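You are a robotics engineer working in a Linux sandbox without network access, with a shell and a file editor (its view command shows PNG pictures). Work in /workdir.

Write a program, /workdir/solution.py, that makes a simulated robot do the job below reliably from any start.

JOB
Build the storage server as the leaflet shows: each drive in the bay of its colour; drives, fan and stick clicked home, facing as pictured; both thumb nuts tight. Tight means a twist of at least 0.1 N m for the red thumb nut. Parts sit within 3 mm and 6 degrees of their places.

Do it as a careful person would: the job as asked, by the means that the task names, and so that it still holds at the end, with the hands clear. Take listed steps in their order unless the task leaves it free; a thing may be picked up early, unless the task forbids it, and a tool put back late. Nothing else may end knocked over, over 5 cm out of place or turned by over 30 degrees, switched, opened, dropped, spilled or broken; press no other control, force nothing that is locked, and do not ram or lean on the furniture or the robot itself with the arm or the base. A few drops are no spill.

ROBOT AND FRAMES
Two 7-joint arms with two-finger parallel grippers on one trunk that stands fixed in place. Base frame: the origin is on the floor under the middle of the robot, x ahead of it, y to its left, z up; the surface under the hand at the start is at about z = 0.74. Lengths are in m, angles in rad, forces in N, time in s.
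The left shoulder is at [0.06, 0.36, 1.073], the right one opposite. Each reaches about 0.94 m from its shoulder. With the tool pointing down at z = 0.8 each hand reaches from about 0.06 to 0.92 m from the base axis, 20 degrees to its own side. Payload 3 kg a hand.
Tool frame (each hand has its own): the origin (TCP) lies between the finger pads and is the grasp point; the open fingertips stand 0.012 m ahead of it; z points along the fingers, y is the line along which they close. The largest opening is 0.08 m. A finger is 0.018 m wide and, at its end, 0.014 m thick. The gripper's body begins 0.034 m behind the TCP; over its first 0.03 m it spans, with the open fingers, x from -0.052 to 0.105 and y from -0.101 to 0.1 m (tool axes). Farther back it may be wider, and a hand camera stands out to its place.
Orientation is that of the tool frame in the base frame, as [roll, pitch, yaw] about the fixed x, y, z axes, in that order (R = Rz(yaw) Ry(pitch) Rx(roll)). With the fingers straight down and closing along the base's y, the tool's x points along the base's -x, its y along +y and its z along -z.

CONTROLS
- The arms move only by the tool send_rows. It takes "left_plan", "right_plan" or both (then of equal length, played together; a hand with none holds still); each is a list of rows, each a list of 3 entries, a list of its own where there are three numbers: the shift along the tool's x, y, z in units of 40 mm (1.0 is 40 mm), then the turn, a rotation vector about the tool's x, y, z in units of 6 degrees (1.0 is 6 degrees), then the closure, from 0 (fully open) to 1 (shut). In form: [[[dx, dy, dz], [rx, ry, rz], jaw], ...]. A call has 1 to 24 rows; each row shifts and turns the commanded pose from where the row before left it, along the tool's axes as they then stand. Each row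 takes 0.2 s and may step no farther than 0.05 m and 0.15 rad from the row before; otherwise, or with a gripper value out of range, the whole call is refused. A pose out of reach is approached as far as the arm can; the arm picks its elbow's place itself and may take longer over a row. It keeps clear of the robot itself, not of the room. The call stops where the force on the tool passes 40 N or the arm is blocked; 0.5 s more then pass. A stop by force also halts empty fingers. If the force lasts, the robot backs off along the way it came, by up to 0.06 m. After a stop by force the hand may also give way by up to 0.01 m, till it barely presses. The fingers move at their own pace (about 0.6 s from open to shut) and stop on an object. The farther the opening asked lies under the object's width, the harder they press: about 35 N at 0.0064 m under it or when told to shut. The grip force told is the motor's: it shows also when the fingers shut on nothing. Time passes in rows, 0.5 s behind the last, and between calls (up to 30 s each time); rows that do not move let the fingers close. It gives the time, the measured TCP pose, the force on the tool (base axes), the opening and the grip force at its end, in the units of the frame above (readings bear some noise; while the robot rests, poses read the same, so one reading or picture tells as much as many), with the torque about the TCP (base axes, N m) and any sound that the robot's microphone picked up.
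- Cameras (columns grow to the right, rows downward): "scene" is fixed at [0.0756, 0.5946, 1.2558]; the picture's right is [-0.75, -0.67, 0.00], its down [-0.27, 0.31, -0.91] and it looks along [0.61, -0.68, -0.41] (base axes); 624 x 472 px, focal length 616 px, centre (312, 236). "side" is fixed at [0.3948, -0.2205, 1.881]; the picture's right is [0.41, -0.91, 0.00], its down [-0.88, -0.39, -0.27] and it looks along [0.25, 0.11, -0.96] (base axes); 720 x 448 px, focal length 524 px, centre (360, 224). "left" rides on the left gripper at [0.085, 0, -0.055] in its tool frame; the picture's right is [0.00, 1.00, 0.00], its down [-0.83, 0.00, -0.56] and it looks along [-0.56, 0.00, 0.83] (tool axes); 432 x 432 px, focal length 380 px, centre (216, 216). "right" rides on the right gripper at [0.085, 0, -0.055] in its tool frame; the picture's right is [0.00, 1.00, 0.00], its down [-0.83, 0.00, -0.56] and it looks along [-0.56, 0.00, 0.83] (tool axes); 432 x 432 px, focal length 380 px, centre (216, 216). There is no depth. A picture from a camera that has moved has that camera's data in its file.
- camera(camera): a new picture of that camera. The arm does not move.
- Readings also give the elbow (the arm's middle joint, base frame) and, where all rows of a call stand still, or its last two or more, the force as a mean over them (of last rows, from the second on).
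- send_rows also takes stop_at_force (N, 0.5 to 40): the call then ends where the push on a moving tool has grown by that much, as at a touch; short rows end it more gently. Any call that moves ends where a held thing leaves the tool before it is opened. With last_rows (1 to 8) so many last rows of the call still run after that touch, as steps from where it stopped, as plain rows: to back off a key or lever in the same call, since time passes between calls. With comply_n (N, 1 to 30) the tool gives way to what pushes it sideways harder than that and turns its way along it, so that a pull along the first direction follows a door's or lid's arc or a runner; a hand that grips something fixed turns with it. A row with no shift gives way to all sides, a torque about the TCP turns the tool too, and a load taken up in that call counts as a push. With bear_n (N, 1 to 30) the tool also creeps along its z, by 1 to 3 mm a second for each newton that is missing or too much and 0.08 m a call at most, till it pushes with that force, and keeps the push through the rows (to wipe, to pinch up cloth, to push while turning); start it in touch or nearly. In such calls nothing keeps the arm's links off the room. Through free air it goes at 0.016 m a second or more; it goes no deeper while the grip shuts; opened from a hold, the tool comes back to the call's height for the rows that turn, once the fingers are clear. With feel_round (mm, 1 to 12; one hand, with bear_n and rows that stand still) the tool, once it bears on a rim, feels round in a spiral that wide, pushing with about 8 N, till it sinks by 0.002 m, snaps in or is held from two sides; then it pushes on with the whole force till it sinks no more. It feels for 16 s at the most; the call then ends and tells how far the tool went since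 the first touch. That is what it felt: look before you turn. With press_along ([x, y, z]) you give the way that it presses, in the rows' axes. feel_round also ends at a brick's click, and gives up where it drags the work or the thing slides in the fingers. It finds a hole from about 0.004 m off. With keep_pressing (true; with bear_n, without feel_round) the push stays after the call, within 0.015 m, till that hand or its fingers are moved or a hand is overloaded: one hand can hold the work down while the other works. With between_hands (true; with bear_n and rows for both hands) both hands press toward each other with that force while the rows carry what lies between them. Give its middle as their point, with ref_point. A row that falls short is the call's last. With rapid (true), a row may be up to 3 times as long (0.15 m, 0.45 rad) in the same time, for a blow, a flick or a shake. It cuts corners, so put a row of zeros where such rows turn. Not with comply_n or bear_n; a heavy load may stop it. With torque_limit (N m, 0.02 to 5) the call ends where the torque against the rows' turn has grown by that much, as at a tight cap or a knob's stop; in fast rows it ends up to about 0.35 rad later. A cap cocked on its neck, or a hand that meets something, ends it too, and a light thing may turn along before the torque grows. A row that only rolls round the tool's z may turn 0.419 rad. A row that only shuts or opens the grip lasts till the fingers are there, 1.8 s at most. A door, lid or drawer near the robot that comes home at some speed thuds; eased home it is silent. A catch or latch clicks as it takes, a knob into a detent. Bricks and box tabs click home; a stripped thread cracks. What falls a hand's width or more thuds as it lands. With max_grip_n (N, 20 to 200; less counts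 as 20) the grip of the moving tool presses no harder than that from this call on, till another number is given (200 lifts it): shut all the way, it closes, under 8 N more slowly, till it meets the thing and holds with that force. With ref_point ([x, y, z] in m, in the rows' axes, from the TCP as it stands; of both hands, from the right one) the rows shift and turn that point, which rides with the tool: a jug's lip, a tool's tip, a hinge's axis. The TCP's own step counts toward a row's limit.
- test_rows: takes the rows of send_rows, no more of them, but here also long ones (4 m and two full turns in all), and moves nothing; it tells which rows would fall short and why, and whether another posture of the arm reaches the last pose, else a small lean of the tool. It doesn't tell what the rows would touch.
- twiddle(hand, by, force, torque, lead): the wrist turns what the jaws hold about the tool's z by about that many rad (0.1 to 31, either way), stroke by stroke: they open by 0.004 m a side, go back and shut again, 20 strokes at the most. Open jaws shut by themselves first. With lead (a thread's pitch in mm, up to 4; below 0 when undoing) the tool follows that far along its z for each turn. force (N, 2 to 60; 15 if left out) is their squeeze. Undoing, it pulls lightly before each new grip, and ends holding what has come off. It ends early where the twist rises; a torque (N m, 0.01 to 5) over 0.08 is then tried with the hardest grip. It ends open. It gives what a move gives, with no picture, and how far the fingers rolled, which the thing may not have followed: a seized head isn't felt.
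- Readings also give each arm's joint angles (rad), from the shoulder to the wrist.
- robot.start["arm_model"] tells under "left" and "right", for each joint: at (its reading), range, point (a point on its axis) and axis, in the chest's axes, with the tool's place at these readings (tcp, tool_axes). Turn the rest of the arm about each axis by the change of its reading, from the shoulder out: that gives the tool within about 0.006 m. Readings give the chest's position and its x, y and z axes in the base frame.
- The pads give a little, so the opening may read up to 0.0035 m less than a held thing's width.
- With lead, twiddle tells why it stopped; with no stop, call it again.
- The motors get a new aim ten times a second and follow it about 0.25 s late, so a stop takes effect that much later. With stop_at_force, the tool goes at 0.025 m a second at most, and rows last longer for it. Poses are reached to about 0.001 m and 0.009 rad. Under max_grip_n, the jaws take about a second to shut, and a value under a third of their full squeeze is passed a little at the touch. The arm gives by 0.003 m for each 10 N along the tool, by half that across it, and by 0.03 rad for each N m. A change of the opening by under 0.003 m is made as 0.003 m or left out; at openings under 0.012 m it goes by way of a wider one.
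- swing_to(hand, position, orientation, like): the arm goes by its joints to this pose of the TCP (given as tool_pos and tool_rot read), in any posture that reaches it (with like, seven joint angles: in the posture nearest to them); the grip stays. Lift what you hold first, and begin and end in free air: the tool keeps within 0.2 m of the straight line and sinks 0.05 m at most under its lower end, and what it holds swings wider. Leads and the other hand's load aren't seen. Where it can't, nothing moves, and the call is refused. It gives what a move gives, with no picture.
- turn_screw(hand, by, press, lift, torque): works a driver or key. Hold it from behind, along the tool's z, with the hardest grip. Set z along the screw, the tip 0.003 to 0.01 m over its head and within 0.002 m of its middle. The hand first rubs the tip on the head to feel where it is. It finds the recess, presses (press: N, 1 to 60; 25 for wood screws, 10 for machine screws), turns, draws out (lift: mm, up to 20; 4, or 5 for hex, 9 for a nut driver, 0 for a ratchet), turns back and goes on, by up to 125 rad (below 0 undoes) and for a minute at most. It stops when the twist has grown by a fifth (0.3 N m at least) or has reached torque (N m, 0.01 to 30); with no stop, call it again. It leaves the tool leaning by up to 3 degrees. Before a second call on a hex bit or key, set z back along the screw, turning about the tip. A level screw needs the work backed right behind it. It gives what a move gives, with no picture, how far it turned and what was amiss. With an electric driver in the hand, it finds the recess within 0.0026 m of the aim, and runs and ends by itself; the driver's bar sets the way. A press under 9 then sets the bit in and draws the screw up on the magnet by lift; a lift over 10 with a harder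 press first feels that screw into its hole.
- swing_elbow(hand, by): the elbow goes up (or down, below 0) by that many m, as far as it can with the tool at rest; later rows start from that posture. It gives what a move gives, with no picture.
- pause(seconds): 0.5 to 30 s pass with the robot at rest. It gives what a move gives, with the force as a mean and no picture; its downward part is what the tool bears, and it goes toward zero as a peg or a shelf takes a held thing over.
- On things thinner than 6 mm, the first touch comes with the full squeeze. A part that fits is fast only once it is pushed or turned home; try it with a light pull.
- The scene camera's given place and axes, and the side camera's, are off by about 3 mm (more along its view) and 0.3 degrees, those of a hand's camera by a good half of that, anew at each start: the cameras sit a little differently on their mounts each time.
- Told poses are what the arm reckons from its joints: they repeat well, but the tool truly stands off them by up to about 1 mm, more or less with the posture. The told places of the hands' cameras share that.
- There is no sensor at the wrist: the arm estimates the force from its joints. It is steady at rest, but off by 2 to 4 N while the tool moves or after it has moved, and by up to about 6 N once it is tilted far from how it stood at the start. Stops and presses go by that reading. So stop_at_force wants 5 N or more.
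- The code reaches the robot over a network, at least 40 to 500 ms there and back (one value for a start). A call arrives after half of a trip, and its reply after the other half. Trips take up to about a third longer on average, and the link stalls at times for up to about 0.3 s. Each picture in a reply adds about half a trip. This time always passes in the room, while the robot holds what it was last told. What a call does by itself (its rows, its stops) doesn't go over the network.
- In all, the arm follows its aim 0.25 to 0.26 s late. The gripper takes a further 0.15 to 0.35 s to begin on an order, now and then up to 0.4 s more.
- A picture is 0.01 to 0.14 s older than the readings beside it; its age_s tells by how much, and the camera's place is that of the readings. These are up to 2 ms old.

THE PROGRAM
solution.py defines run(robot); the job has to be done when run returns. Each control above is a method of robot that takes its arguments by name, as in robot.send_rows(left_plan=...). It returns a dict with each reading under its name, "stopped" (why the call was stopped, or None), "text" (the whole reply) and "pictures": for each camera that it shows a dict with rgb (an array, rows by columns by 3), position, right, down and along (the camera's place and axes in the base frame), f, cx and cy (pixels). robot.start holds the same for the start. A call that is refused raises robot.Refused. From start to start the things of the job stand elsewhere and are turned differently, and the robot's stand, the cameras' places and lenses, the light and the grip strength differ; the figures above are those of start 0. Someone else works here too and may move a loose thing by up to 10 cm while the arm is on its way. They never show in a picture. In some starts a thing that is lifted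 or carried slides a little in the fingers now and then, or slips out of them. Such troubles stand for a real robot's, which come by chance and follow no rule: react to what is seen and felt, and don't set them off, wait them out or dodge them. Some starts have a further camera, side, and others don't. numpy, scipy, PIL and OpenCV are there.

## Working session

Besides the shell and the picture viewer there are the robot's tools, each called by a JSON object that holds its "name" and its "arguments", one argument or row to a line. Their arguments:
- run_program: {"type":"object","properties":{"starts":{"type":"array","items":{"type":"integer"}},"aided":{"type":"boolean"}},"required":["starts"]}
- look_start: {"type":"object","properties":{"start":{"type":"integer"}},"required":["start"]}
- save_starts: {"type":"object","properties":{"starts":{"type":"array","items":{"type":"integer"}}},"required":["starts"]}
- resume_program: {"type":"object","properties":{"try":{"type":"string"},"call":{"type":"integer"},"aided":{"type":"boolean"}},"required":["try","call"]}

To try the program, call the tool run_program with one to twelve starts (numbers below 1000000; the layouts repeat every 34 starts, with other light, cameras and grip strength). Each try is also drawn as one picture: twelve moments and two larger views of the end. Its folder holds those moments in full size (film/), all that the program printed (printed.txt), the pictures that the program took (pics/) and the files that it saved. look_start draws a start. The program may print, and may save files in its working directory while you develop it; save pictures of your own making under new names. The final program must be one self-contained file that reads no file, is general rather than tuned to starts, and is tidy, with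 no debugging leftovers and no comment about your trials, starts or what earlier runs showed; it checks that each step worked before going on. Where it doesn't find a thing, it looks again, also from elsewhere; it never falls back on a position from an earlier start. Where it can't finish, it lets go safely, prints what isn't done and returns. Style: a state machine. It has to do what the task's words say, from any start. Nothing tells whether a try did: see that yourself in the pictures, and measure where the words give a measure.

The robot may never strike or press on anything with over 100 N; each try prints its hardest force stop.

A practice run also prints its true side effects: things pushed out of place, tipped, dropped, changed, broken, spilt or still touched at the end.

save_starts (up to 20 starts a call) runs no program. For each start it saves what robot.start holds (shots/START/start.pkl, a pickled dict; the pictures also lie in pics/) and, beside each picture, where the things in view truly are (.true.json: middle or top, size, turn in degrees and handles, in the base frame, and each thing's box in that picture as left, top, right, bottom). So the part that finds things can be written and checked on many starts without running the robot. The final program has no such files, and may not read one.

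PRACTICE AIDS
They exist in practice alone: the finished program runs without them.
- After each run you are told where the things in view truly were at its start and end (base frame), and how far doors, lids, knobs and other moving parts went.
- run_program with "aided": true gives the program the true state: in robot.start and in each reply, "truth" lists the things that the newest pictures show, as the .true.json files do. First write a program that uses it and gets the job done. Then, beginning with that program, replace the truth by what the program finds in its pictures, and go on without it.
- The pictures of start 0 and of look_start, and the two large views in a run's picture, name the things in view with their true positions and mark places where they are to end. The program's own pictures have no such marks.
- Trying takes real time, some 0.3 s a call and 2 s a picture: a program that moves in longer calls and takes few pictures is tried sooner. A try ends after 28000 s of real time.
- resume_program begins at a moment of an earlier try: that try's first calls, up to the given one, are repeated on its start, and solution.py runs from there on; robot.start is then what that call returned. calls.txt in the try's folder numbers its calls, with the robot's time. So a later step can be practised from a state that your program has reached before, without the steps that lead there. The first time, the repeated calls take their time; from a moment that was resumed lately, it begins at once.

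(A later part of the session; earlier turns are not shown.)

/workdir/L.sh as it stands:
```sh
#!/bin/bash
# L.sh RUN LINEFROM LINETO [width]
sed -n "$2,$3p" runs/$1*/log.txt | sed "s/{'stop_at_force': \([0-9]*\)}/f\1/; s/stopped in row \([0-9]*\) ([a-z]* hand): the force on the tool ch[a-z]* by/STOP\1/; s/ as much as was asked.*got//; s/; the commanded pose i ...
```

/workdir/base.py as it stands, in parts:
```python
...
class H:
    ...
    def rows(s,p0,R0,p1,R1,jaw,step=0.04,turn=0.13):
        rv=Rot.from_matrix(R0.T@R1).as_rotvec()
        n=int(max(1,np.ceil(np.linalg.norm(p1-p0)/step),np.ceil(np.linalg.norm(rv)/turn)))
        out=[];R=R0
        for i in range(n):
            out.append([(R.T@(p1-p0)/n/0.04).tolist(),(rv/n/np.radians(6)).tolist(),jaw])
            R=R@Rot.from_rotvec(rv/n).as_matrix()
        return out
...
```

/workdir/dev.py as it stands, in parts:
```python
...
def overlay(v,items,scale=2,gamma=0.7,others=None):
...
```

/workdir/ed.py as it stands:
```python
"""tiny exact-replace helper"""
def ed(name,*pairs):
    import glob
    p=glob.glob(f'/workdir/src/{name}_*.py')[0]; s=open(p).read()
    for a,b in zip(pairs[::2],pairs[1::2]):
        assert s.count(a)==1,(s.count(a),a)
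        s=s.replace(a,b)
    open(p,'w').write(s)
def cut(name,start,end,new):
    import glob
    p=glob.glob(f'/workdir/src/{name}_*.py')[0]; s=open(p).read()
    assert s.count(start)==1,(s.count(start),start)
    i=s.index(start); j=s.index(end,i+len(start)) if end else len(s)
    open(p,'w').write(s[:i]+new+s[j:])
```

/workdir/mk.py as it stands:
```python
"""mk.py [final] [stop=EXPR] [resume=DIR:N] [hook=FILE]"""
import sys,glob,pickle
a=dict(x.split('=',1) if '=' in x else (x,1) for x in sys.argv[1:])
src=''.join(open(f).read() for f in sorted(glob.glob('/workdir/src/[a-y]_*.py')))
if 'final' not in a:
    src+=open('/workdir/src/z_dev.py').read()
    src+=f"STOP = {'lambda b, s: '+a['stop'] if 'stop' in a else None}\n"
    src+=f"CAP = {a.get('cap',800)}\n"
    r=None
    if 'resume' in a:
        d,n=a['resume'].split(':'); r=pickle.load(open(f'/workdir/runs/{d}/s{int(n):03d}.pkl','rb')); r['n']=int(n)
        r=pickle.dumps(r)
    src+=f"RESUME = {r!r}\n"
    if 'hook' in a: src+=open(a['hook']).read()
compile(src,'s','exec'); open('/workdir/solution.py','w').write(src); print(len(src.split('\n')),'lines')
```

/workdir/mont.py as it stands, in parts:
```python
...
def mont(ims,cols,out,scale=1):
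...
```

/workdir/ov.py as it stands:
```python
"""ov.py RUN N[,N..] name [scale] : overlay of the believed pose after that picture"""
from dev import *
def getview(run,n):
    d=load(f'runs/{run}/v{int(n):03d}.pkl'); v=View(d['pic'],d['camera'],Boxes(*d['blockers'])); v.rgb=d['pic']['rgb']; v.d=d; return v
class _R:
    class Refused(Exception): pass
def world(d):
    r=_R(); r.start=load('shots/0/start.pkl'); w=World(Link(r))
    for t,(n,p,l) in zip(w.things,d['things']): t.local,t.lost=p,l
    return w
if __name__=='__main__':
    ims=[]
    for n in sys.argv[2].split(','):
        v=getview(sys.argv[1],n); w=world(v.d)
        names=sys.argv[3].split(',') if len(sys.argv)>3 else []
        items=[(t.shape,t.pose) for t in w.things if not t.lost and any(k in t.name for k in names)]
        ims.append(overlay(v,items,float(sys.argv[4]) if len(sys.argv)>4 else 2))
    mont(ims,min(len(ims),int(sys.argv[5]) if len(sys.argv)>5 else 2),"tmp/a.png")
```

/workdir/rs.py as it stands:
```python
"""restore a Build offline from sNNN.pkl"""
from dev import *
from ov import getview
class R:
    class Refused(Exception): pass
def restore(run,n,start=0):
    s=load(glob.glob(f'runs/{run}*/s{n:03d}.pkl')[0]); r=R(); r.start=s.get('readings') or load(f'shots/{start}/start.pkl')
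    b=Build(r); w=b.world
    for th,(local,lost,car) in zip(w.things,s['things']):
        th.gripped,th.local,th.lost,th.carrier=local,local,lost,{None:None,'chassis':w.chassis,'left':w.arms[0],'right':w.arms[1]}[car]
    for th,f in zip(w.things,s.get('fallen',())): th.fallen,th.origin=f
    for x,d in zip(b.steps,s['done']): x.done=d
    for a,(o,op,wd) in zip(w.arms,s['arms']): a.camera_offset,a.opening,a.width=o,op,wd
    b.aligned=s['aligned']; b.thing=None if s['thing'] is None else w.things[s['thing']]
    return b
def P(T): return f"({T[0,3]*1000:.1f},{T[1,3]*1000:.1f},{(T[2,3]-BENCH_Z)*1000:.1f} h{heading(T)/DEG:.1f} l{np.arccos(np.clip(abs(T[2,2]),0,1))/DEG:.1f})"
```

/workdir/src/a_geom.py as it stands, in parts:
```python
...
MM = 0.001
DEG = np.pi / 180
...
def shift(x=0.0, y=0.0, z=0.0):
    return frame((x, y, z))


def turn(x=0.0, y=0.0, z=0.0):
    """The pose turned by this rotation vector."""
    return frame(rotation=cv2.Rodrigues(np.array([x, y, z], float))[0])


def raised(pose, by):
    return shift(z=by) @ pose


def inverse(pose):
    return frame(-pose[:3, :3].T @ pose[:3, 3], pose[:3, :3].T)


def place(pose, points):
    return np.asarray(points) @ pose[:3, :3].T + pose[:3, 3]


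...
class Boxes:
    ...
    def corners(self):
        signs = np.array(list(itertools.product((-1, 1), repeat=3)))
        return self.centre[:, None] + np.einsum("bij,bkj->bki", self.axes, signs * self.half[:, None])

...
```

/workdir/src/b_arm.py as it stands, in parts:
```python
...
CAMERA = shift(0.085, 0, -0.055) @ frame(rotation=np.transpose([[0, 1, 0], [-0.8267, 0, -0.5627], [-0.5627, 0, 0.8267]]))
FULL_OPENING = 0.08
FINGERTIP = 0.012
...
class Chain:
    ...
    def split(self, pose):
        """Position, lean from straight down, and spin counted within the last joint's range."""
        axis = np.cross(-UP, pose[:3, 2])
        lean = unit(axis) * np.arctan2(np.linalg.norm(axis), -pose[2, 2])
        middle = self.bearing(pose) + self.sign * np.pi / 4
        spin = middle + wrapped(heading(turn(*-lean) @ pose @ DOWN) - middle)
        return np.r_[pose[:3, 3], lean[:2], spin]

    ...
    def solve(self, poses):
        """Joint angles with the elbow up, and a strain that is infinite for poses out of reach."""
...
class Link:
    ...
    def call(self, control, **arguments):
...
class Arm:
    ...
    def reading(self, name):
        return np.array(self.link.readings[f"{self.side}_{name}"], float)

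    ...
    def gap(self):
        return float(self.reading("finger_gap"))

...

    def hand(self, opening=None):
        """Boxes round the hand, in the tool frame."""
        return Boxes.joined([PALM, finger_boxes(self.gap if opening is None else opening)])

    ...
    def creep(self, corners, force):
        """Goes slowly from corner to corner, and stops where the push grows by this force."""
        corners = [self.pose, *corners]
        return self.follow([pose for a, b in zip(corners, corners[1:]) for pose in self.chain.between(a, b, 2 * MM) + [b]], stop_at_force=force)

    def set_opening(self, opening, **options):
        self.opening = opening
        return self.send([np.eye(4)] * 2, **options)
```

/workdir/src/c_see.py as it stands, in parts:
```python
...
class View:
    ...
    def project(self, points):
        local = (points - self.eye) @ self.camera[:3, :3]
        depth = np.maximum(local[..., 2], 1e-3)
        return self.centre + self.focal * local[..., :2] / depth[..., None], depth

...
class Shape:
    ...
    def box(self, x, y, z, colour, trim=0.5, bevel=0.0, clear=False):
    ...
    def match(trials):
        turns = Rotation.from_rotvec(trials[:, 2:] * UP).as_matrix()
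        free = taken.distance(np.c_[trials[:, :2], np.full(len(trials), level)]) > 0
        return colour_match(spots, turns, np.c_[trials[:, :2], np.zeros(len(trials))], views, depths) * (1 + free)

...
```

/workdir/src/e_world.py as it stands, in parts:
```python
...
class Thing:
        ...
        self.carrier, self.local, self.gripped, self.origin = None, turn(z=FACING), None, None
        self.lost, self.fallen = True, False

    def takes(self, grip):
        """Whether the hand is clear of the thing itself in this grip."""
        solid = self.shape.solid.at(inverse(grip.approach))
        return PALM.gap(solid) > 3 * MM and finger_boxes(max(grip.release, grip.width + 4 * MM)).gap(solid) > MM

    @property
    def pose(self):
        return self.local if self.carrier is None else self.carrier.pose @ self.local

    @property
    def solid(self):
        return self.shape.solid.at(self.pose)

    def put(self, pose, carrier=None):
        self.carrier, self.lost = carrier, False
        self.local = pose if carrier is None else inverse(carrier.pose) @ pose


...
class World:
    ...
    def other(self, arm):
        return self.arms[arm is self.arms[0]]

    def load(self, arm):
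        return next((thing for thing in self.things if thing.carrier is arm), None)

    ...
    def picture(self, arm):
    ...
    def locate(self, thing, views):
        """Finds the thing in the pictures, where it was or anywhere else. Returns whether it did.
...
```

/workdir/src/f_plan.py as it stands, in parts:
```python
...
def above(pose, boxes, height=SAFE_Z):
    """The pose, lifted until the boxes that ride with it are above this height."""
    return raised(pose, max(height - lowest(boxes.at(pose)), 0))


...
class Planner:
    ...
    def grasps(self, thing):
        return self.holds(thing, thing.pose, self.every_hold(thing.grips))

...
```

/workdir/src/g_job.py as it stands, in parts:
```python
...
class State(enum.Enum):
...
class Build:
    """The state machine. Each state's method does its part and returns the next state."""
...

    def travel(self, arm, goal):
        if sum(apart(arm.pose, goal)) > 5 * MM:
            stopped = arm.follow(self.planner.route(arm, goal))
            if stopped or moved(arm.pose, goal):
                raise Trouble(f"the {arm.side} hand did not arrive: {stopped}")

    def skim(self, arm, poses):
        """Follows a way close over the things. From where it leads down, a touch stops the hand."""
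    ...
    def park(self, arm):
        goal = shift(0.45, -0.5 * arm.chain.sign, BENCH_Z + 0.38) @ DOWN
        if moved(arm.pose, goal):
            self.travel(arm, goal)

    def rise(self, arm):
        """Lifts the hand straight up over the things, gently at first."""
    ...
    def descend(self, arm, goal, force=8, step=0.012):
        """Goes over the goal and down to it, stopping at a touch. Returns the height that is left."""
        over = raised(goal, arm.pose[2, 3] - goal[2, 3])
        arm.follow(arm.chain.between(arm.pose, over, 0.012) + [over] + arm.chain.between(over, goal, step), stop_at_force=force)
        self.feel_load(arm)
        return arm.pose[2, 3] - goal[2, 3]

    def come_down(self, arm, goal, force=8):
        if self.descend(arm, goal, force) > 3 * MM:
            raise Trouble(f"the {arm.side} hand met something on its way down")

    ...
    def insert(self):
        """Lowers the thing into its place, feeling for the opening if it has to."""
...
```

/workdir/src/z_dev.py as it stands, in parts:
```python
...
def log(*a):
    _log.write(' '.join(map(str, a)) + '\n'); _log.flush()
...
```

```bash
cd /workdir && for r in 89 90 91 110; do echo == $r; grep -n "plan fan\|DRAG\|TROUBLE the jaws" runs/035_start$r/log.txt | cut -c1-120 | head -12; done; n=$(grep -n "TROUBLE the jaws" runs/035_start89/log.txt | head -1 | cut -d: -f1); ./L.sh 035_start89 $((n-12)) $((n+22)) 200
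```

```text
== 89
241:DRAG fan
250:DRAG fan
259:   plan fan relay left cost3.19 tool(908.6,298.5,27.3 h141.5 l29.7) goalFalse via (633.1,8.6,279.0 h59.4 l70.0) tool
270:TROUBLE the jaws did not get round the fan
274:   plan fan relay left cost3.21 tool(908.3,298.1,26.6 h142.0 l29.8) goalFalse via (633.1,8.6,279.0 h59.4 l70.0) tool
284:TROUBLE the jaws did not get round the fan
288:   plan fan relay left cost3.12 tool(905.6,294.4,26.6 h142.2 l29.9) goalFalse via (633.1,8.6,279.0 h59.4 l70.0) tool
298:TROUBLE the jaws did not get round the fan
302:   plan fan relay left cost3.01 tool(901.8,291.0,26.6 h142.3 l29.9) goalFalse via (633.1,8.6,279.0 h59.4 l70.0) tool
312:TROUBLE the jaws did not get round the fan
316:   plan fan relay left cost2.97 tool(899.7,287.6,26.6 h142.1 l30.0) goalFalse via (633.1,8.6,279.0 h59.4 l70.0) tool
326:TROUBLE the jaws did not get round the fan
== 90
35:   plan fan relay right cost0.42 tool(626.5,38.6,23.1 h-103.0 l0.1) goalFalse via (585.7,-34.5,265.6 h-71.1 l48.4) to
46:TROUBLE the jaws did not get round the fan
50:   plan fan relay right cost0.40 tool(626.3,38.4,23.4 h-103.1 l0.4) goalFalse via (585.7,-34.5,265.6 h-71.1 l48.4) to
61:TROUBLE the jaws did not get round the fan
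65:   plan fan relay right cost0.64 tool(631.4,37.6,23.3 h-103.2 l0.4) goalFalse via (585.7,-34.5,265.6 h-71.1 l48.4) to
76:TROUBLE the jaws did not get round the fan
80:DRAG fan
89:   plan fan relay right cost0.15 tool(617.8,0.2,23.9 h-103.0 l1.3) goalFalse via (585.7,-34.5,265.6 h-71.1 l48.4) too
100:TROUBLE the jaws did not get round the fan
104:   plan fan relay right cost0.16 tool(617.9,0.9,23.3 h-103.0 l0.5) goalFalse via (585.7,-34.5,265.6 h-71.1 l48.4) to
133:   plan fan relay left cost0.00 tool(602.6,14.4,311.2 h-0.2 l47.9) goal(695.6,348.3,0.0 h0.0 l0.0)  0.8s
367:   plan fan seat left cost0.71 tool(695.1,322.3,86.2 h90.1 l14.8) goal(669.5,-166.5,41.5 h-89.6 l0.2)  0.7s
== 91
264:   plan fan relay left cost0.37 tool(624.5,273.0,25.8 h-89.6 l3.4) goalFalse via (585.7,34.5,265.6 h71.1 l48.4) tool
276:TROUBLE the jaws did not get round the fan
280:   plan fan relay left cost0.38 tool(624.3,272.7,25.3 h-89.5 l3.3) goalFalse via (585.7,34.5,265.6 h71.1 l48.4) tool
309:   plan fan relay right cost0.00 tool(601.4,-13.4,309.4 h179.7 l47.6) goal(814.2,-360.5,0.0 h90.0 l0.0)  0.8s
324:   plan fan seat right cost0.43 tool(787.9,-360.8,84.1 h179.6 l0.0) goal(667.3,-221.6,41.2 h-90.7 l0.1)  0.5s
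== 110
245:DRAG fan
254:   plan fan relay left cost2.46 tool(871.8,153.5,25.7 h170.1 l16.1) goalFalse via (603.8,-24.3,315.4 h66.0 l55.1) to
266:TROUBLE the jaws did not get round the fan
270:   plan fan relay left cost2.60 tool(863.4,155.5,24.7 h169.8 l14.9) goalFalse via (604.7,-27.8,318.0 h66.0 l55.1) to
281:TROUBLE the jaws did not get round the fan
285:   plan fan relay left cost2.64 tool(863.3,151.3,24.7 h169.8 l14.8) goalFalse via (604.7,-27.8,318.0 h66.0 l55.1) to
296:TROUBLE the jaws did not get round the fan
300:   plan fan relay left cost2.69 tool(863.3,146.9,24.6 h170.5 l14.9) goalFalse via (604.7,-27.8,318.0 h66.0 l55.1) to
328:   plan fan seat right cost0.00 tool(605.2,-20.2,309.1 h-179.4 l55.7) goal(619.2,-67.1,40.6 h-90.5 l0.2) via (602.1,
345:   plan fan seat left cost0.00 tool(597.8,35.2,290.2 h1.2 l89.8) goal(619.2,-67.1,40.6 h-90.5 l0.2)  0.1s
CHOOSE 
 plan fan relay left cost3.19 tool(908.6,298.5,27.3 h141.5 l29.7) goalFalse via (633.1,8.6,279.0 h59.4 l70.0) tool(600.3,-15.6,305.9 h-180.0 l62.0)
PICK fan
 #154 t459 l 24 p[906.6 298.1 189.5] F[0.3 -1.4 -0.9] gap79.4/0 
 #155 t460 l 4 p[907.7 298.4 190.2] F[1.5 0.5 -0.7] gap79.4/0 
 #157 t466 l 13 f10 p[908.2 299.3 67.8] F[1.2 0.9 0.8] gap79.4/0 
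 locate fan True [0.8] (932.8,329.7,12.7 h-56.3 l89.9) d[-1.1 0.1 0.7][0.1 0.7 0.2]
 #159 t470 l 9 f10 p[911.2 302. 39.3] F[1.6 -0.5 1.3] gap79.4/0 
 #160 t475 l 24 f25 p[905.8 296.4 39.4] F[1.9 -1.1 1.3] gap79.4/0 
 #161 t478 l 10 f25 p[906.1 296.4 39.1] F[-2.8 1.7 16.2] gap79.7/1 
TROUBLE the jaws did not get round the fan
RECOVER fan
 #162 t481 l 13 p[904.4 293.1 178.9] F[1.7 0.6 -1.3] gap79.4/0 
CHOOSE 
 plan fan relay left cost3.21 tool(908.3,298.1,26.6 h142.0 l29.8) goalFalse via (633.1,8.6,279.0 h59.4 l70.0) tool(600.3,-15.6,305.9 h180.0 l62.0)
PICK fan
 #163 t483 l 2 p[908.8 298.1 191. ] F[1.9 1. 0.4] gap79.4/0 
 #165 t489 l 13 f10 p[907.8 297.1 66.4] F[-1.3 -1.1 0.6] gap79.4/0 
 locate fan True [0.82] (930.1,326.1,12.7 h-67.2 l89.9) d[-0. -0.1 4.6][0.1 -0. 0. ]
 #167 t492 l 8 f10 p[908.4 298.7 40. ] F[0.6 0.4 0.9] gap79.4/0 
 #168 t497 l 24 f25 p[904. 292.5 39.2] F[-0.7 0.8 4.5] gap79.4/0 
 #169 t500 l 11 f25 p[903.5 292.5 39.2] F[-2.9 2.4 17.4] gap79.7/1 
TROUBLE the jaws did not get round the fan
RECOVER fan
 #170 t503 l 13 p[901.5 288.7 178.6] F[0.4 -0.2 0.8] gap79.4/0 
CHOOSE 
 plan fan relay left cost3.12 tool(905.6,294.4,26.6 h142.2 l29.9) goalFalse via (633.1,8.6,279.0 h59.4 l70.0) tool(600.3,-15.6,305.9 h180.0 l62.0)
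PICK fan
 #171 t505 l 2 p[905.7 294.4 189. ] F[0.9 -0.5 -0.6] gap79.4/0 
 #173 t511 l 13 f10 p[905.8 293.9 67.4] F[0.4 -1.6 2.3] gap79.4/0 
```

```bash
cd /workdir && cat > t47.py <<'EOF'
import glob,re,sys
for f in sorted(glob.glob('runs/03[0-9]*/log.txt')+glob.glob('runs/0[4-9]*/log.txt')):
    if len(sys.argv)>1 and f[5:8]<sys.argv[1]: continue
    L=open(f).read().split('\n'); out=[]
    for i,l in enumerate(L):
        if 'plan fan' in l and 'goalFalse' in l:
            tilt=re.search(r'tool\(.*? l([\d.]+)\)',l).group(1); rows=[]
            for m in L[i+2:i+22]:
                if re.match(r'[A-Z]',m): break
                if "'stop_at_force': 25" in m or re.search(r'[lr] 2  p',m): rows.append(m)
            if not rows: continue
            g=lambda m:re.search(r'gap([\d.]+)',m).group(1); k=[r for r in rows if 'stop_at' in r and float(g(r))>70]
            ok='TROUBLE' not in m; two=[j for j,r in enumerate(rows) if 'stop_at' not in r]; last=rows[two[0]-1] if two else rows[-1]
            F=re.search(r'F\[(.*?)\]',last).group(1).split()[2]
            out.append(f"{'ok' if ok else 'XX'} t{float(tilt):.0f} {g(rows[0])}>{g(last)} F{float(F):.0f}")
    if out: print(f[5:-8],' | '.join(out[:5]))
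EOF
python t47.py
```

```text
030_start34 ok t1 79.9>79.9 F1
030_start40 XX t5 79.9>80.1 F18 | ok t5 80.1>79.6 F4
030_start46 ok t2 80.1>80.1 F0 | ok t3 80.1>80.1 F10
030_start58 ok t4 80.1>80.1 F13
033_start71 ok t30 79.9>79.9 F9
033_start83 ok t0 79.9>79.9 F-1 | ok t1 79.9>79.9 F-0
033_start85 XX t2 80.0>80.0 F25 | ok t2 80.0>79.4 F-0
033_start88 ok t3 80.1>80.1 F5
033_start89 XX t30 79.9>79.9 F17 | XX t30 79.9>79.9 F16 | XX t30 79.9>79.9 F18 | ok t30 79.9>79.7 F1
033_start90 XX t0 79.8>80.2 F22 | XX t0 80.2>79.8 F-1 | XX t0 80.2>77.9 F29 | ok t1 79.8>80.2 F-1
033_start93 ok t0 79.8>80.0 F2
033_start96 ok t30 79.8>80.0 F4
033_start99 XX t4 79.7>79.9 F24 | ok t4 80.1>79.6 F1
035_start108 ok t6 79.8>80.0 F2
035_start110 XX t16 79.8>79.8 F20 | XX t15 79.8>79.8 F20 | XX t15 79.8>79.8 F18 | ok t15 79.8>79.4 F-2
035_start129 ok t0 80.1>80.1 F8
035_start83 ok t1 79.9>79.9 F-1 | ok t1 79.9>79.9 F-1 | ok t0 79.9>79.9 F0 | ok t1 79.9>79.9 F8
035_start88 ok t3 80.1>80.1 F5
035_start89 XX t30 79.4>79.7 F16 | XX t30 79.4>79.7 F17 | XX t30 79.4>79.7 F18 | XX t30 79.4>79.7 F17 | XX t30 79.4>79.7 F17
035_start90 XX t0 79.8>80.2 F19 | XX t0 80.2>78.3 F28 | XX t0 80.2>79.8 F2 | XX t1 79.8>80.2 F21 | ok t0 80.2>79.4 F-1
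035_start91 XX t3 79.8>80.2 F26 | ok t3 80.2>79.4 F-0
035_start93 ok t1 79.8>80.0 F1
```

```bash
cd /workdir && python - <<'EOF'
from rs import *
v=getview('035_start89',158); a=overlay(v,[],5,0.6)
px=v.project(place(v.d['tool'],[(0,0.04,0.004),(0,-0.04,0.004)]))[0]; print(px)
ims=[cv2.copyMakeBorder(a,300,300,300,300,0)[int(p[1]*5):int(p[1]*5)+600,int(p[0]*5):int(p[0]*5)+600] for p in px[::-1]]
ims.append(cv2.resize(a,(600,600)))
mont(ims,3,'tmp/a.png')
EOF
n=$(grep -n "TROUBLE the jaws" runs/035_start90/log.txt | head -1 | cut -d: -f1); ./L.sh 035_start90 $((n-5)) $((n+58)) 130 | grep "f25\|f10\|TROU"
```

```text
[[368.53 360.08]
 [ 52.67 360.08]]
 #18 t67 r 8 f10 p[620.9 40.2 36.9] F[0.7 0.5 0.1] gap80.2/0 
 #19 t73 r 24 f25 p[630.3 38.2 36.5] F[-1.9 0.5 4.3] gap79.8/0 
 #20 t75 r 9 f25 p[632.7 38.7 35.3] F[-5.6 -1.8 19.4] gap80.2/0 
TROUBLE the jaws did not get round the fan
 #24 t87 r 13 f10 p[630.5 36.8 63.4] F[0.7 -0.2 1.5] gap80.2/0 
 #26 t90 r 8 f10 p[626.1 39.1 37.1] F[1.9 -0.6 -0.5] gap80.2/0 
 #27 t96 r 24 f25 p[634.2 38.5 38.8] F[-5.6 -3. 7.5] gap79.0/0 
 #28 t98 r 9 f25 p[634.7 38.6 38.3] F[-15. -10.3 27.5] gap78.3/0 
TROUBLE the jaws did not get round the fan
 #32 t110 r 13 f10 p[634.5 35.9 63.8] F[-0.2 -0.1 0.9] gap80.2/0 
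 #34 t113 r 8 f10 p[630. 38.9 36.8] F[-0.5 -0.1 0.6] gap80.2/0 
 #35 t118 r 24 f25 p[637.1 36.2 39.1] F[-5.8 -2.1 10. ] gap79.0/0 
 #36 t121 r 9 f25 p[638.7 37.1 38.4] F[1.9 -0.4 1.9] gap79.8/0 STOP9
TROUBLE the jaws did not get round the fan
 #41 t140 r 10 f25 p[614.7 1.5 37.1] F[0.8 1.5 3.3] gap0.0/24 
 #46 t153 r 13 f10 p[617.5 0.7 64.3] F[2. 0.3 -0.6] gap80.2/0 
 #48 t156 r 8 f10 p[613. 1.8 37.1] F[1.7 0.9 -1. ] gap80.2/0 
 #49 t162 r 24 f25 p[621.9 0.5 36.3] F[-2.4 -2.4 7.5] gap79.8/0 
 #50 t164 r 9 f25 p[624.2 0.7 34.8] F[-4.4 -3.8 21.2] gap80.2/0 
TROUBLE the jaws did not get round the fan
```

View /workdir/tmp/a.png

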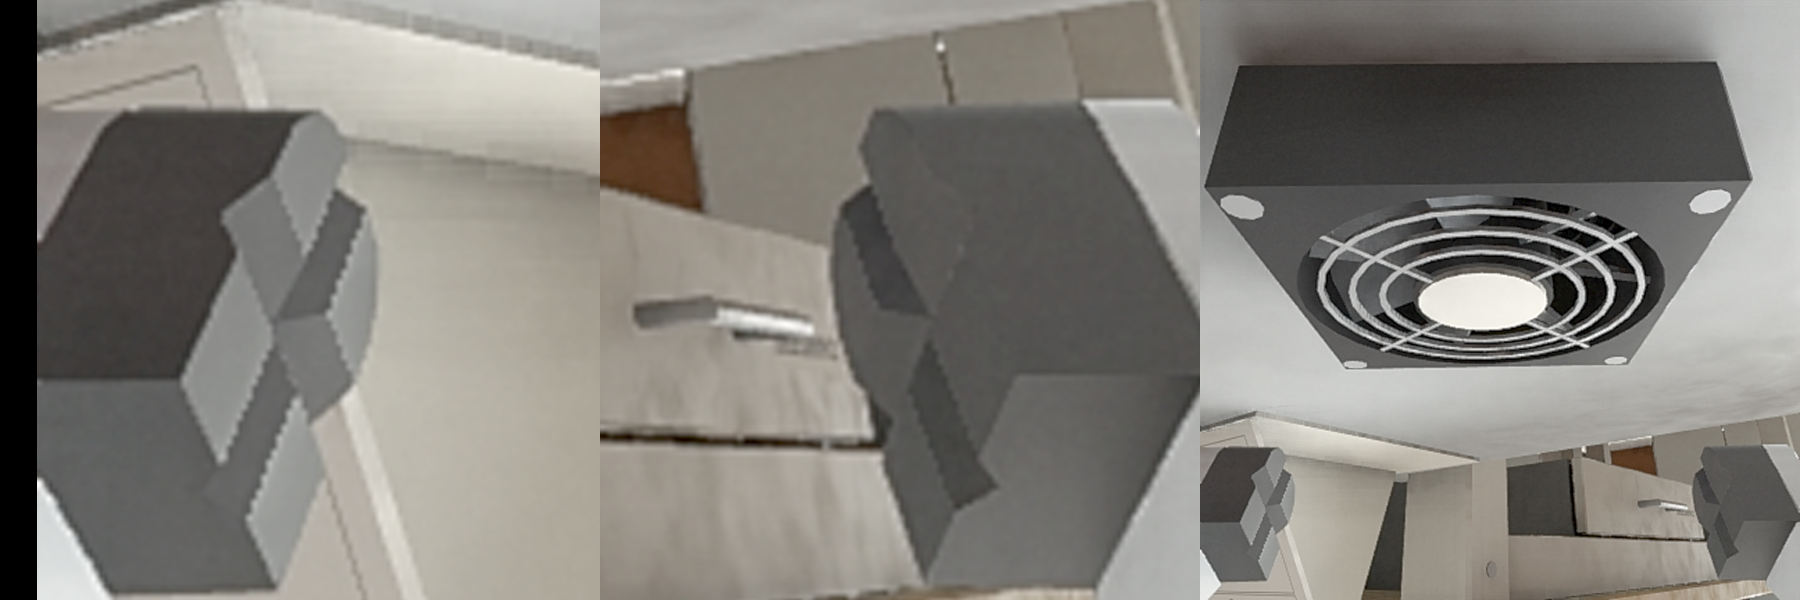

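```bash
cd /workdir && python - <<'EOF'
from rs import *
ims=[]
for f in sorted(glob.glob('runs/035_start84/v*.pkl')):
    d=load(f)
    if d['gap']<0.002 and len(ims)<1 or 0.02<d['gap']<0.031 and len(ims)==1:
        v=getview('035_start84',int(f[-7:-4])); s=9; a=overlay(v,[],s,0.45); T=d['camera']@inverse(CAMERA)
        for x in (9,0):
          for z in (12,9,6,3,0,-6):
            p=(v.project(place(T,[(x*MM,d['gap']/2+(0.012 if x else 0.016),z*MM)]))[0][0]+0.5)*s; cv2.circle(a,tuple(p.astype(int)),3,(0,0,255) if x else (0,255,0),-1); cv2.putText(a,str(z),tuple(p.astype(int)+[6,4]),0,0.5,(0,0,255) if x else (0,255,0))
        p=(v.project(place(T,[(0,0,0.002)]))[0][0]*s).astype(int); a=cv2.copyMakeBorder(a,500,500,500,500,0); ims.append(a[p[1]+100:p[1]+900,p[0]+50+int(d['gap']*1.2e4):p[0]+1150+int(d['gap']*1.2e4)]); print(f,d['gap'])
mont(ims,2,'tmp/a.png')
EOF
```

```text
runs/035_start84/v072.pkl 0.0
runs/035_start84/v143.pkl 0.0245
```

View /workdir/tmp/a.png

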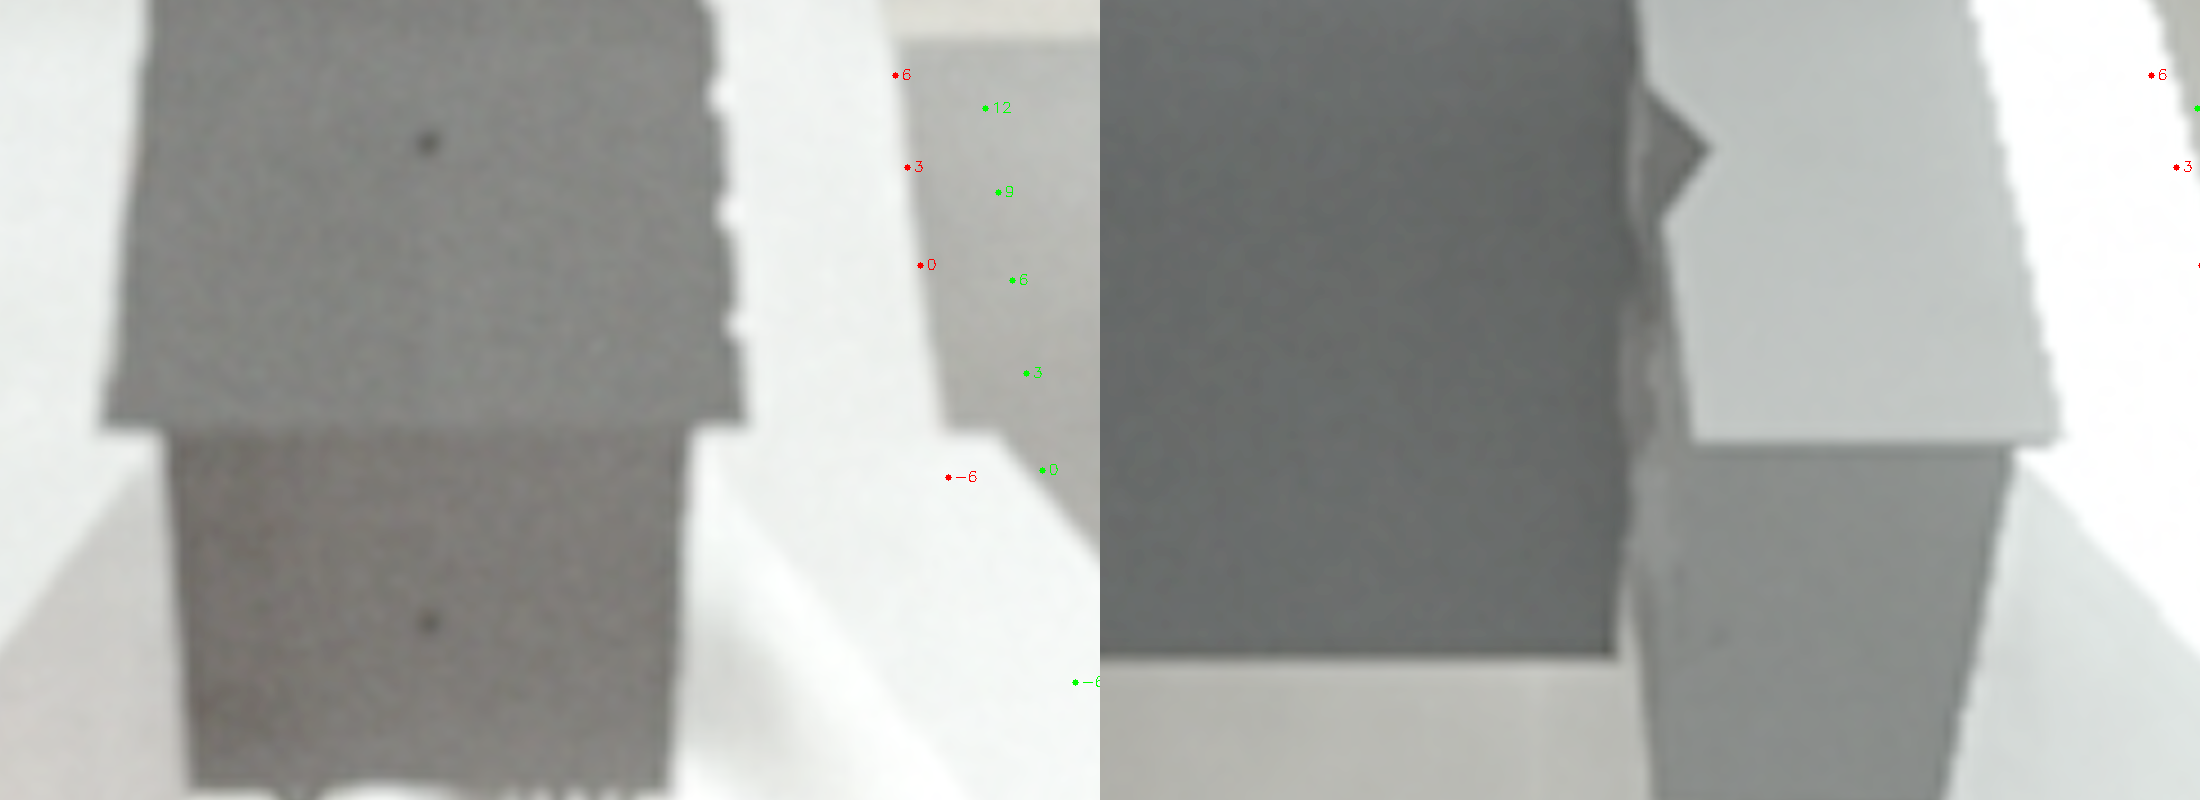

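```bash
cd /workdir && python - <<'EOF'
from rs import *
ims=[]
def add(run,n,s=5,box=(130,300,290,432)):
    v=getview(run,n); d=v.d; a=overlay(v,[],s,0.5); T=d['camera']@inverse(CAMERA)
    for x,c in ((9,(0,0,255)),(0,(0,160,0)),(-9,(255,0,0))):
      for z in (12,6,0,-6):
        p=(v.project(place(T,[(x*MM,-d['gap']/2,z*MM)]))[0][0]+0.5)*s; cv2.circle(a,tuple(p.astype(int)),3,c,-1); cv2.putText(a,str(z),tuple(p.astype(int)+[6,4]),0,0.45,c)
    ims.append(a[box[2]*s:box[3]*s,box[0]*s:box[1]*s])
add('035_start84',72,5,(140,290,290,432))
for f in sorted(glob.glob('runs/035_start84/v*.pkl')):
    d=load(f)
    if 0.045<d['gap']<0.055: add('035_start84',int(f[-7:-4]),5,(50,200,290,432)); print(f); break
mont(ims,2,'tmp/a.png')
EOF
```

```text
runs/035_start84/v004.pkl
```

View /workdir/tmp/a.png

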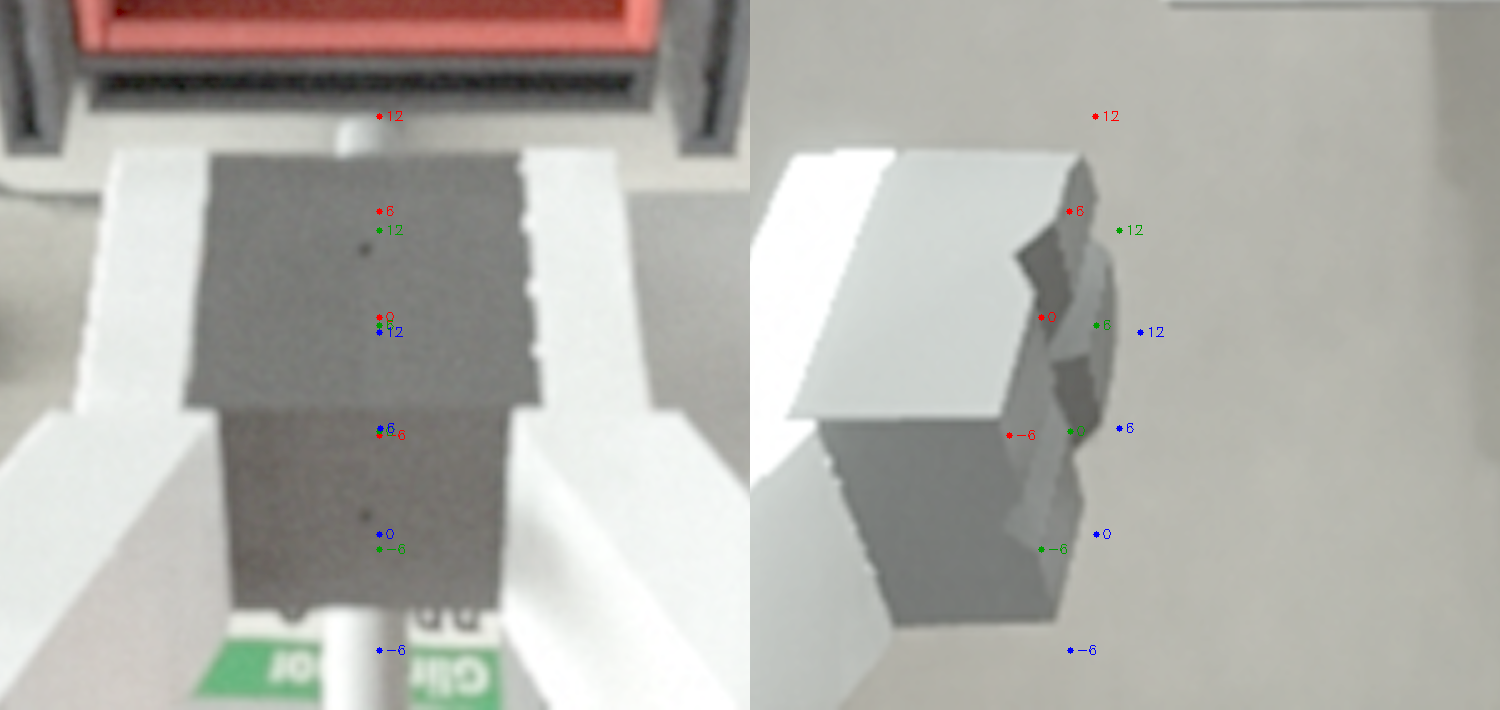

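```bash
cd /workdir && cat > tmp/e3.py <<'EOF'
import sys; sys.path.insert(0,'/workdir')
from ed import *
ed('b','''    def hand(self, opening=None):''','''    @property
    def wandered(self):
        """How far the upper arm has rolled away from the posture with the elbow up, for which paths are planned."""
        return abs(self.reading("joint angles")[2] - self.chain.solve([self.pose])[0][0, 2])

    def hand(self, opening=None):''',
'''    def set_opening(''','''    def straighten(self):
        """Swings into the posture with the elbow up. The hand must be in free air."""
        position, orientation, like = self.reading("tool_pos"), self.reading("tool_rot"), self.chain.solve([self.pose])[0][0]
        self.exact = None
        self.link.call("swing_to", hand=self.side, position=position.tolist(), orientation=orientation.tolist(), like=like.tolist())

    def set_opening(''')
ed('g','''    def travel(self, arm, goal):
        if sum(''','''    def travel(self, arm, goal):
        if arm.wandered > (1.2 if self.world.load(arm) else 0.6):
            self.park(arm)
        self.go(arm, goal)

    def go(self, arm, goal):
        if sum(''',
'''            self.travel(arm, goal)

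    def rise''','''            self.go(arm, goal)
        if arm.wandered > 0.3:
            arm.straighten()

    def rise''')
EOF
python tmp/e3.py; cat > h4.py <<'EOF'
def _straddle(self, thing, arm, tool, kind):
    up, across = max(np.r_[thing.pose[:3, :3].T, -thing.pose[:3, :3].T], key=lambda axis: axis[2]), tool[:3, 1]
    tip = min(place(tool, [(x, FULL_OPENING / 2, FINGERTIP) for x in (-9 * MM, 9 * MM)]), key=lambda point: point @ up)
    depth = ((thing.solid.corners() - tip) @ up).max()
    def pose(out, under, roll):
        return shift(*tip + out * MM * across + (depth - under * MM) * up) @ turn(*roll * DEG * np.cross(up, across)) @ shift(*-tip) @ tool
    def under(): 
        return (depth - (place(arm.pose @ inverse(tool), tip) - tip) @ up) / MM
    if kind == 'old':
        self.come_down(arm, pose(3, 5.5, 8), 10)
        arm.creep([pose(-1.5, 5.5, 8), pose(-3, 3.5, 0), pose(-3.3, 7, 0)], 36); touch = 0
    else:
        roll, back, push = kind
        self.descend(arm, pose(2.5, -3, roll))
        self.descend(arm, pose(2.5, 8, roll), 5, 1 * MM)
        touch = under()
        arm.creep([pose(2.5, touch - back, roll), pose(-push, touch - back, roll)], 20)
        free = under()
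        arm.creep([pose(-push - 0.6, touch + 1, roll), pose(-push - 0.6, touch + 6, 0)], 36)
    r = under(); F = arm.reading('force')
    log(f'RESULT {kind} tilt {np.arccos(-tool[2,2])/DEG:.0f} touch {touch:.1f} under {r:.1f} F {F}')
    arm.creep([pose(-3, 4, 8), pose(1, 4, 8), pose(1, -4, 8)], 30)
def _choose(self):
    w = self.world; fan = w.fan; kinds = ['old', (2, 1.3, 4), (1.2, 0.8, 4), (3, 2.5, 4)]; home = fan.pose
    for k in range(24):
        holds = self.planner.grasps(fan); want = (0, 15, 30)[k // 4 % 3]
        holds = [h for h in holds if h.grip.snug]
        if not holds: log('no holds'); break
        back = (home - fan.pose) @ np.r_[0, 0, 0.04, 1]
        _, arm, grip = min(holds, key=lambda h: h.cost + 3 * abs(np.arccos(-(fan.pose @ h.grip.pose)[2, 2]) / DEG - want) / 15 + 150 * back[:3] @ (fan.pose @ h.grip.pose)[:3, 1])
        try:
            self.park(w.other(arm)); arm.opening = FULL_OPENING
            self.travel(arm, above(fan.pose @ grip.pose, arm.hand()))
            self.come_down(arm, raised(fan.pose @ grip.pose, 0.04), 10)
            if not w.locate(fan, [w.picture(arm)]): log('lost'); break
            _straddle(self, fan, arm, fan.pose @ grip.pose, kinds[k % 4])
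            self.descend(arm, raised(arm.pose, 0.03)); w.locate(fan, [w.picture(arm)])
        except Trouble as e: log('TROUBLE', e)
        self.rise(arm)
    return State.DONE
Build.choose = _choose
EOF
python mk.py hook=h4.py
```

```text
2141 lines
```

{"name": "run_program", "arguments": {
  "starts": [83,93,129,71],
  "aided": true
}}

```text
start 83: the program ran to its end; ended at 112 s after 34 calls; force stops 0; side effects: wnas fan is still touched; picture: runs/036_start83/film.png
truly, at the start (base frame, m): server chassis middle [0.737, -0.163, 0.812], turned -175.0 degrees; dust filter middle [0.725, 0.145, 0.792], turned -90.0 degrees; clear side panel middle [0.586, -0.42, 0.795], turned -90.0 degrees; clear side panel middle [0.634, -0.42, 0.795], turned -90.0 degrees; server lid middle [0.789, -0.423, 0.754], turned -103.0 degrees; red taped drive middle [0.61, 0.111, 0.794], turned -90.0 degrees; yellow taped drive middle [0.61, 0.205, 0.794], turned -90.0 degrees; green taped drive middle [0.61, 0.064, 0.794], turned -90.0 degrees; blue taped drive middle [0.61, 0.158, 0.794], turned -90.0 degrees; server fan middle [0.577, -0.016, 0.752], turned 173.0 degrees; red thumb nut middle [0.683, -0.008, 0.747], turned 12.0 degrees; red thumb nut middle [0.67, -0.37, 0.747], turned -161.0 degrees; purple boot stick middle [0.71, 0.205, 0.765], turned -90.0 degrees
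truly, at the end (base frame, m): server chassis middle [0.737, -0.163, 0.812], turned -175.0 degrees; dust filter middle [0.725, 0.145, 0.792], turned -90.0 degrees; clear side panel middle [0.586, -0.42, 0.795], turned -90.0 degrees; clear side panel middle [0.634, -0.42, 0.795], turned -90.0 degrees; server lid middle [0.789, -0.423, 0.754], turned -103.0 degrees; red taped drive middle [0.61, 0.111, 0.794], turned -90.0 degrees; yellow taped drive middle [0.61, 0.205, 0.794], turned -90.0 degrees; green taped drive middle [0.61, 0.064, 0.794], turned -90.0 degrees; blue taped drive middle [0.61, 0.158, 0.794], turned -90.0 degrees; server fan middle [0.576, -0.017, 0.786], turned -3.0 degrees; red thumb nut middle [0.683, -0.008, 0.747], turned 12.0 degrees; red thumb nut middle [0.67, -0.37, 0.747], turned -161.0 degrees; purple boot stick middle [0.71, 0.205, 0.765], turned -90.0 degrees; leaflet middle [0.991, -0.098, 0.873], turned -89.0 degrees

start 93: the program ran to its end; ended at 109 s after 30 calls; force stops 0; side effects: wnas fan is still touched; picture: runs/036_start93/film.png
truly, at the start (base frame, m): server chassis middle [0.827, -0.084, 0.812], turned -85.0 degrees; dust filter middle [0.775, 0.195, 0.792], turned -90.0 degrees; clear side panel middle [0.636, -0.37, 0.795], turned -90.0 degrees; clear side panel middle [0.684, -0.37, 0.795], turned -90.0 degrees; server lid middle [0.861, -0.382, 0.754], turned -98.0 degrees; red taped drive middle [0.66, 0.161, 0.794], turned -90.0 degrees; yellow taped drive middle [0.66, 0.255, 0.794], turned -90.0 degrees; green taped drive middle [0.66, 0.114, 0.794], turned -90.0 degrees; blue taped drive middle [0.66, 0.208, 0.794], turned -90.0 degrees; server fan middle [0.648,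 -0.061, 0.752], turned -135.0 degrees; red thumb nut middle [0.655, 0.023, 0.747], turned -16.0 degrees; red thumb nut middle [0.646, -0.2, 0.747], turned -100.0 degrees; purple boot stick middle [0.76, 0.255, 0.765], turned -90.0 degrees
truly, at the end (base frame, m): server chassis middle [0.827, -0.084, 0.812], turned -85.0 degrees; dust filter middle [0.775, 0.195, 0.792], turned -90.0 degrees; clear side panel middle [0.636, -0.37, 0.795], turned -90.0 degrees; clear side panel middle [0.684, -0.37, 0.795], turned -90.0 degrees; server lid middle [0.861, -0.382, 0.754], turned -98.0 degrees; red taped drive middle [0.66, 0.161, 0.794], turned -90.0 degrees; yellow taped drive middle [0.66, 0.255, 0.794], turned -90.0 degrees; green taped drive middle [0.66, 0.114, 0.794], turned -90.0 degrees; blue taped drive middle [0.66, 0.208, 0.794], turned -90.0 degrees; server fan middle [0.451, -0.501, 1.099], turned -87.0 degrees; red thumb nut middle [0.655, 0.023, 0.747], turned -16.0 degrees; red thumb nut middle [0.646, -0.2, 0.747], turned -100.0 degrees; purple boot stick middle [0.76, 0.255, 0.765], turned -90.0 degrees; leaflet middle [1.062, -0.081, 0.873], turned -89.0 degrees

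start 129: the program ran to its end; ended at 189 s after 65 calls; force stops 0; side effects: wnas fan on the floor; wnas fan was dropped, not set down; picture: runs/036_start129/film.png
truly, at the start (base frame, m): server chassis middle [0.718, -0.08, 0.812], turned -90.0 degrees; dust filter middle [0.725, 0.195, 0.792], turned -90.0 degrees; clear side panel middle [0.586, -0.37, 0.795], turned -90.0 degrees; clear side panel middle [0.634, -0.37, 0.795], turned -90.0 degrees; server lid middle [0.763, -0.413, 0.754], turned -87.0 degrees; red taped drive middle [0.61, 0.161, 0.794], turned -90.0 degrees; yellow taped drive middle [0.61, 0.255, 0.794], turned -90.0 degrees; green taped drive middle [0.61, 0.114, 0.794], turned -90.0 degrees; blue taped drive middle [0.61, 0.208, 0.794], turned -90.0 degrees; server fan middle [0.565, 0.013, 0.752], turned -130.0 degrees; red thumb nut middle [0.573, -0.138, 0.747], turned -111.0 degrees; red thumb nut middle [0.84, -0.138, 0.747], turned 97.0 degrees; purple boot stick middle [0.71, 0.255, 0.765], turned -90.0 degrees
truly, at the end (base frame, m): server chassis middle [0.718, -0.08, 0.812], turned -90.0 degrees; dust filter middle [0.725, 0.195, 0.792], turned -90.0 degrees; clear side panel middle [0.586, -0.37, 0.795], turned -90.0 degrees; clear side panel middle [0.634, -0.37, 0.795], turned -90.0 degrees; server lid middle [0.763, -0.413, 0.754], turned -87.0 degrees; red taped drive middle [0.61, 0.161, 0.794], turned -90.0 degrees; yellow taped drive middle [0.61, 0.255, 0.794], turned -90.0 degrees; green taped drive middle [0.61, 0.114, 0.794], turned -90.0 degrees; blue taped drive middle [0.61, 0.208, 0.794], turned -90.0 degrees; server fan middle [-0.177, -0.419, 0.012], turned -122.0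 degrees; red thumb nut middle [0.573, -0.138, 0.747], turned -111.0 degrees; red thumb nut middle [0.84, -0.138, 0.747], turned 97.0 degrees; purple boot stick middle [0.71, 0.255, 0.765], turned -90.0 degrees; leaflet middle [0.99, -0.169, 0.873], turned -84.0 degrees

start 71: the program ran to its end; ended at 118 s after 36 calls; force stops 0; side effects: wnas fan is still touched; picture: runs/036_start71/film.png
truly, at the start (base frame, m): server chassis middle [0.683, -0.069, 0.812], turned -92.0 degrees; dust filter middle [0.725, 0.195, 0.792], turned -90.0 degrees; clear side panel middle [0.586, -0.37, 0.795], turned -90.0 degrees; clear side panel middle [0.634, -0.37, 0.795], turned -90.0 degrees; server lid middle [0.786, -0.403, 0.754], turned -108.0 degrees; red taped drive middle [0.61, 0.161, 0.794], turned -90.0 degrees; yellow taped drive middle [0.61, 0.255, 0.794], turned -90.0 degrees; green taped drive middle [0.61, 0.114, 0.794], turned -90.0 degrees; blue taped drive middle [0.61, 0.208, 0.794], turned -90.0 degrees; server fan middle [0.843, 0.198, 0.752], turned -90.0 degrees; red thumb nut middle [0.836, -0.014, 0.747], turned 153.0 degrees; red thumb nut middle [0.548, 0.043, 0.747], turned 9.0 degrees; purple boot stick middle [0.71, 0.255, 0.765], turned -90.0 degrees
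truly, at the end (base frame, m): server chassis middle [0.683, -0.069, 0.812], turned -92.0 degrees; dust filter middle [0.725, 0.195, 0.792], turned -90.0 degrees; clear side panel middle [0.586, -0.37, 0.795], turned -90.0 degrees; clear side panel middle [0.634, -0.37, 0.795], turned -90.0 degrees; server lid middle [0.786, -0.403, 0.754], turned -108.0 degrees; red taped drive middle [0.61, 0.161, 0.794], turned -90.0 degrees; yellow taped drive middle [0.61, 0.255, 0.794], turned -90.0 degrees; green taped drive middle [0.61, 0.114, 0.794], turned -90.0 degrees; blue taped drive middle [0.61, 0.208, 0.794], turned -90.0 degrees; server fan middle [0.913, 0.208, 0.784], turned 23.0 degrees; red thumb nut middle [0.836, -0.014, 0.747], turned 153.0 degrees; red thumb nut middle [0.548, 0.043, 0.747], turned 9.0 degrees; purple boot stick middle [0.71, 0.255, 0.765], turned -90.0 degrees; leaflet middle [1.005, -0.074, 0.873], turned -87.0 degrees
```

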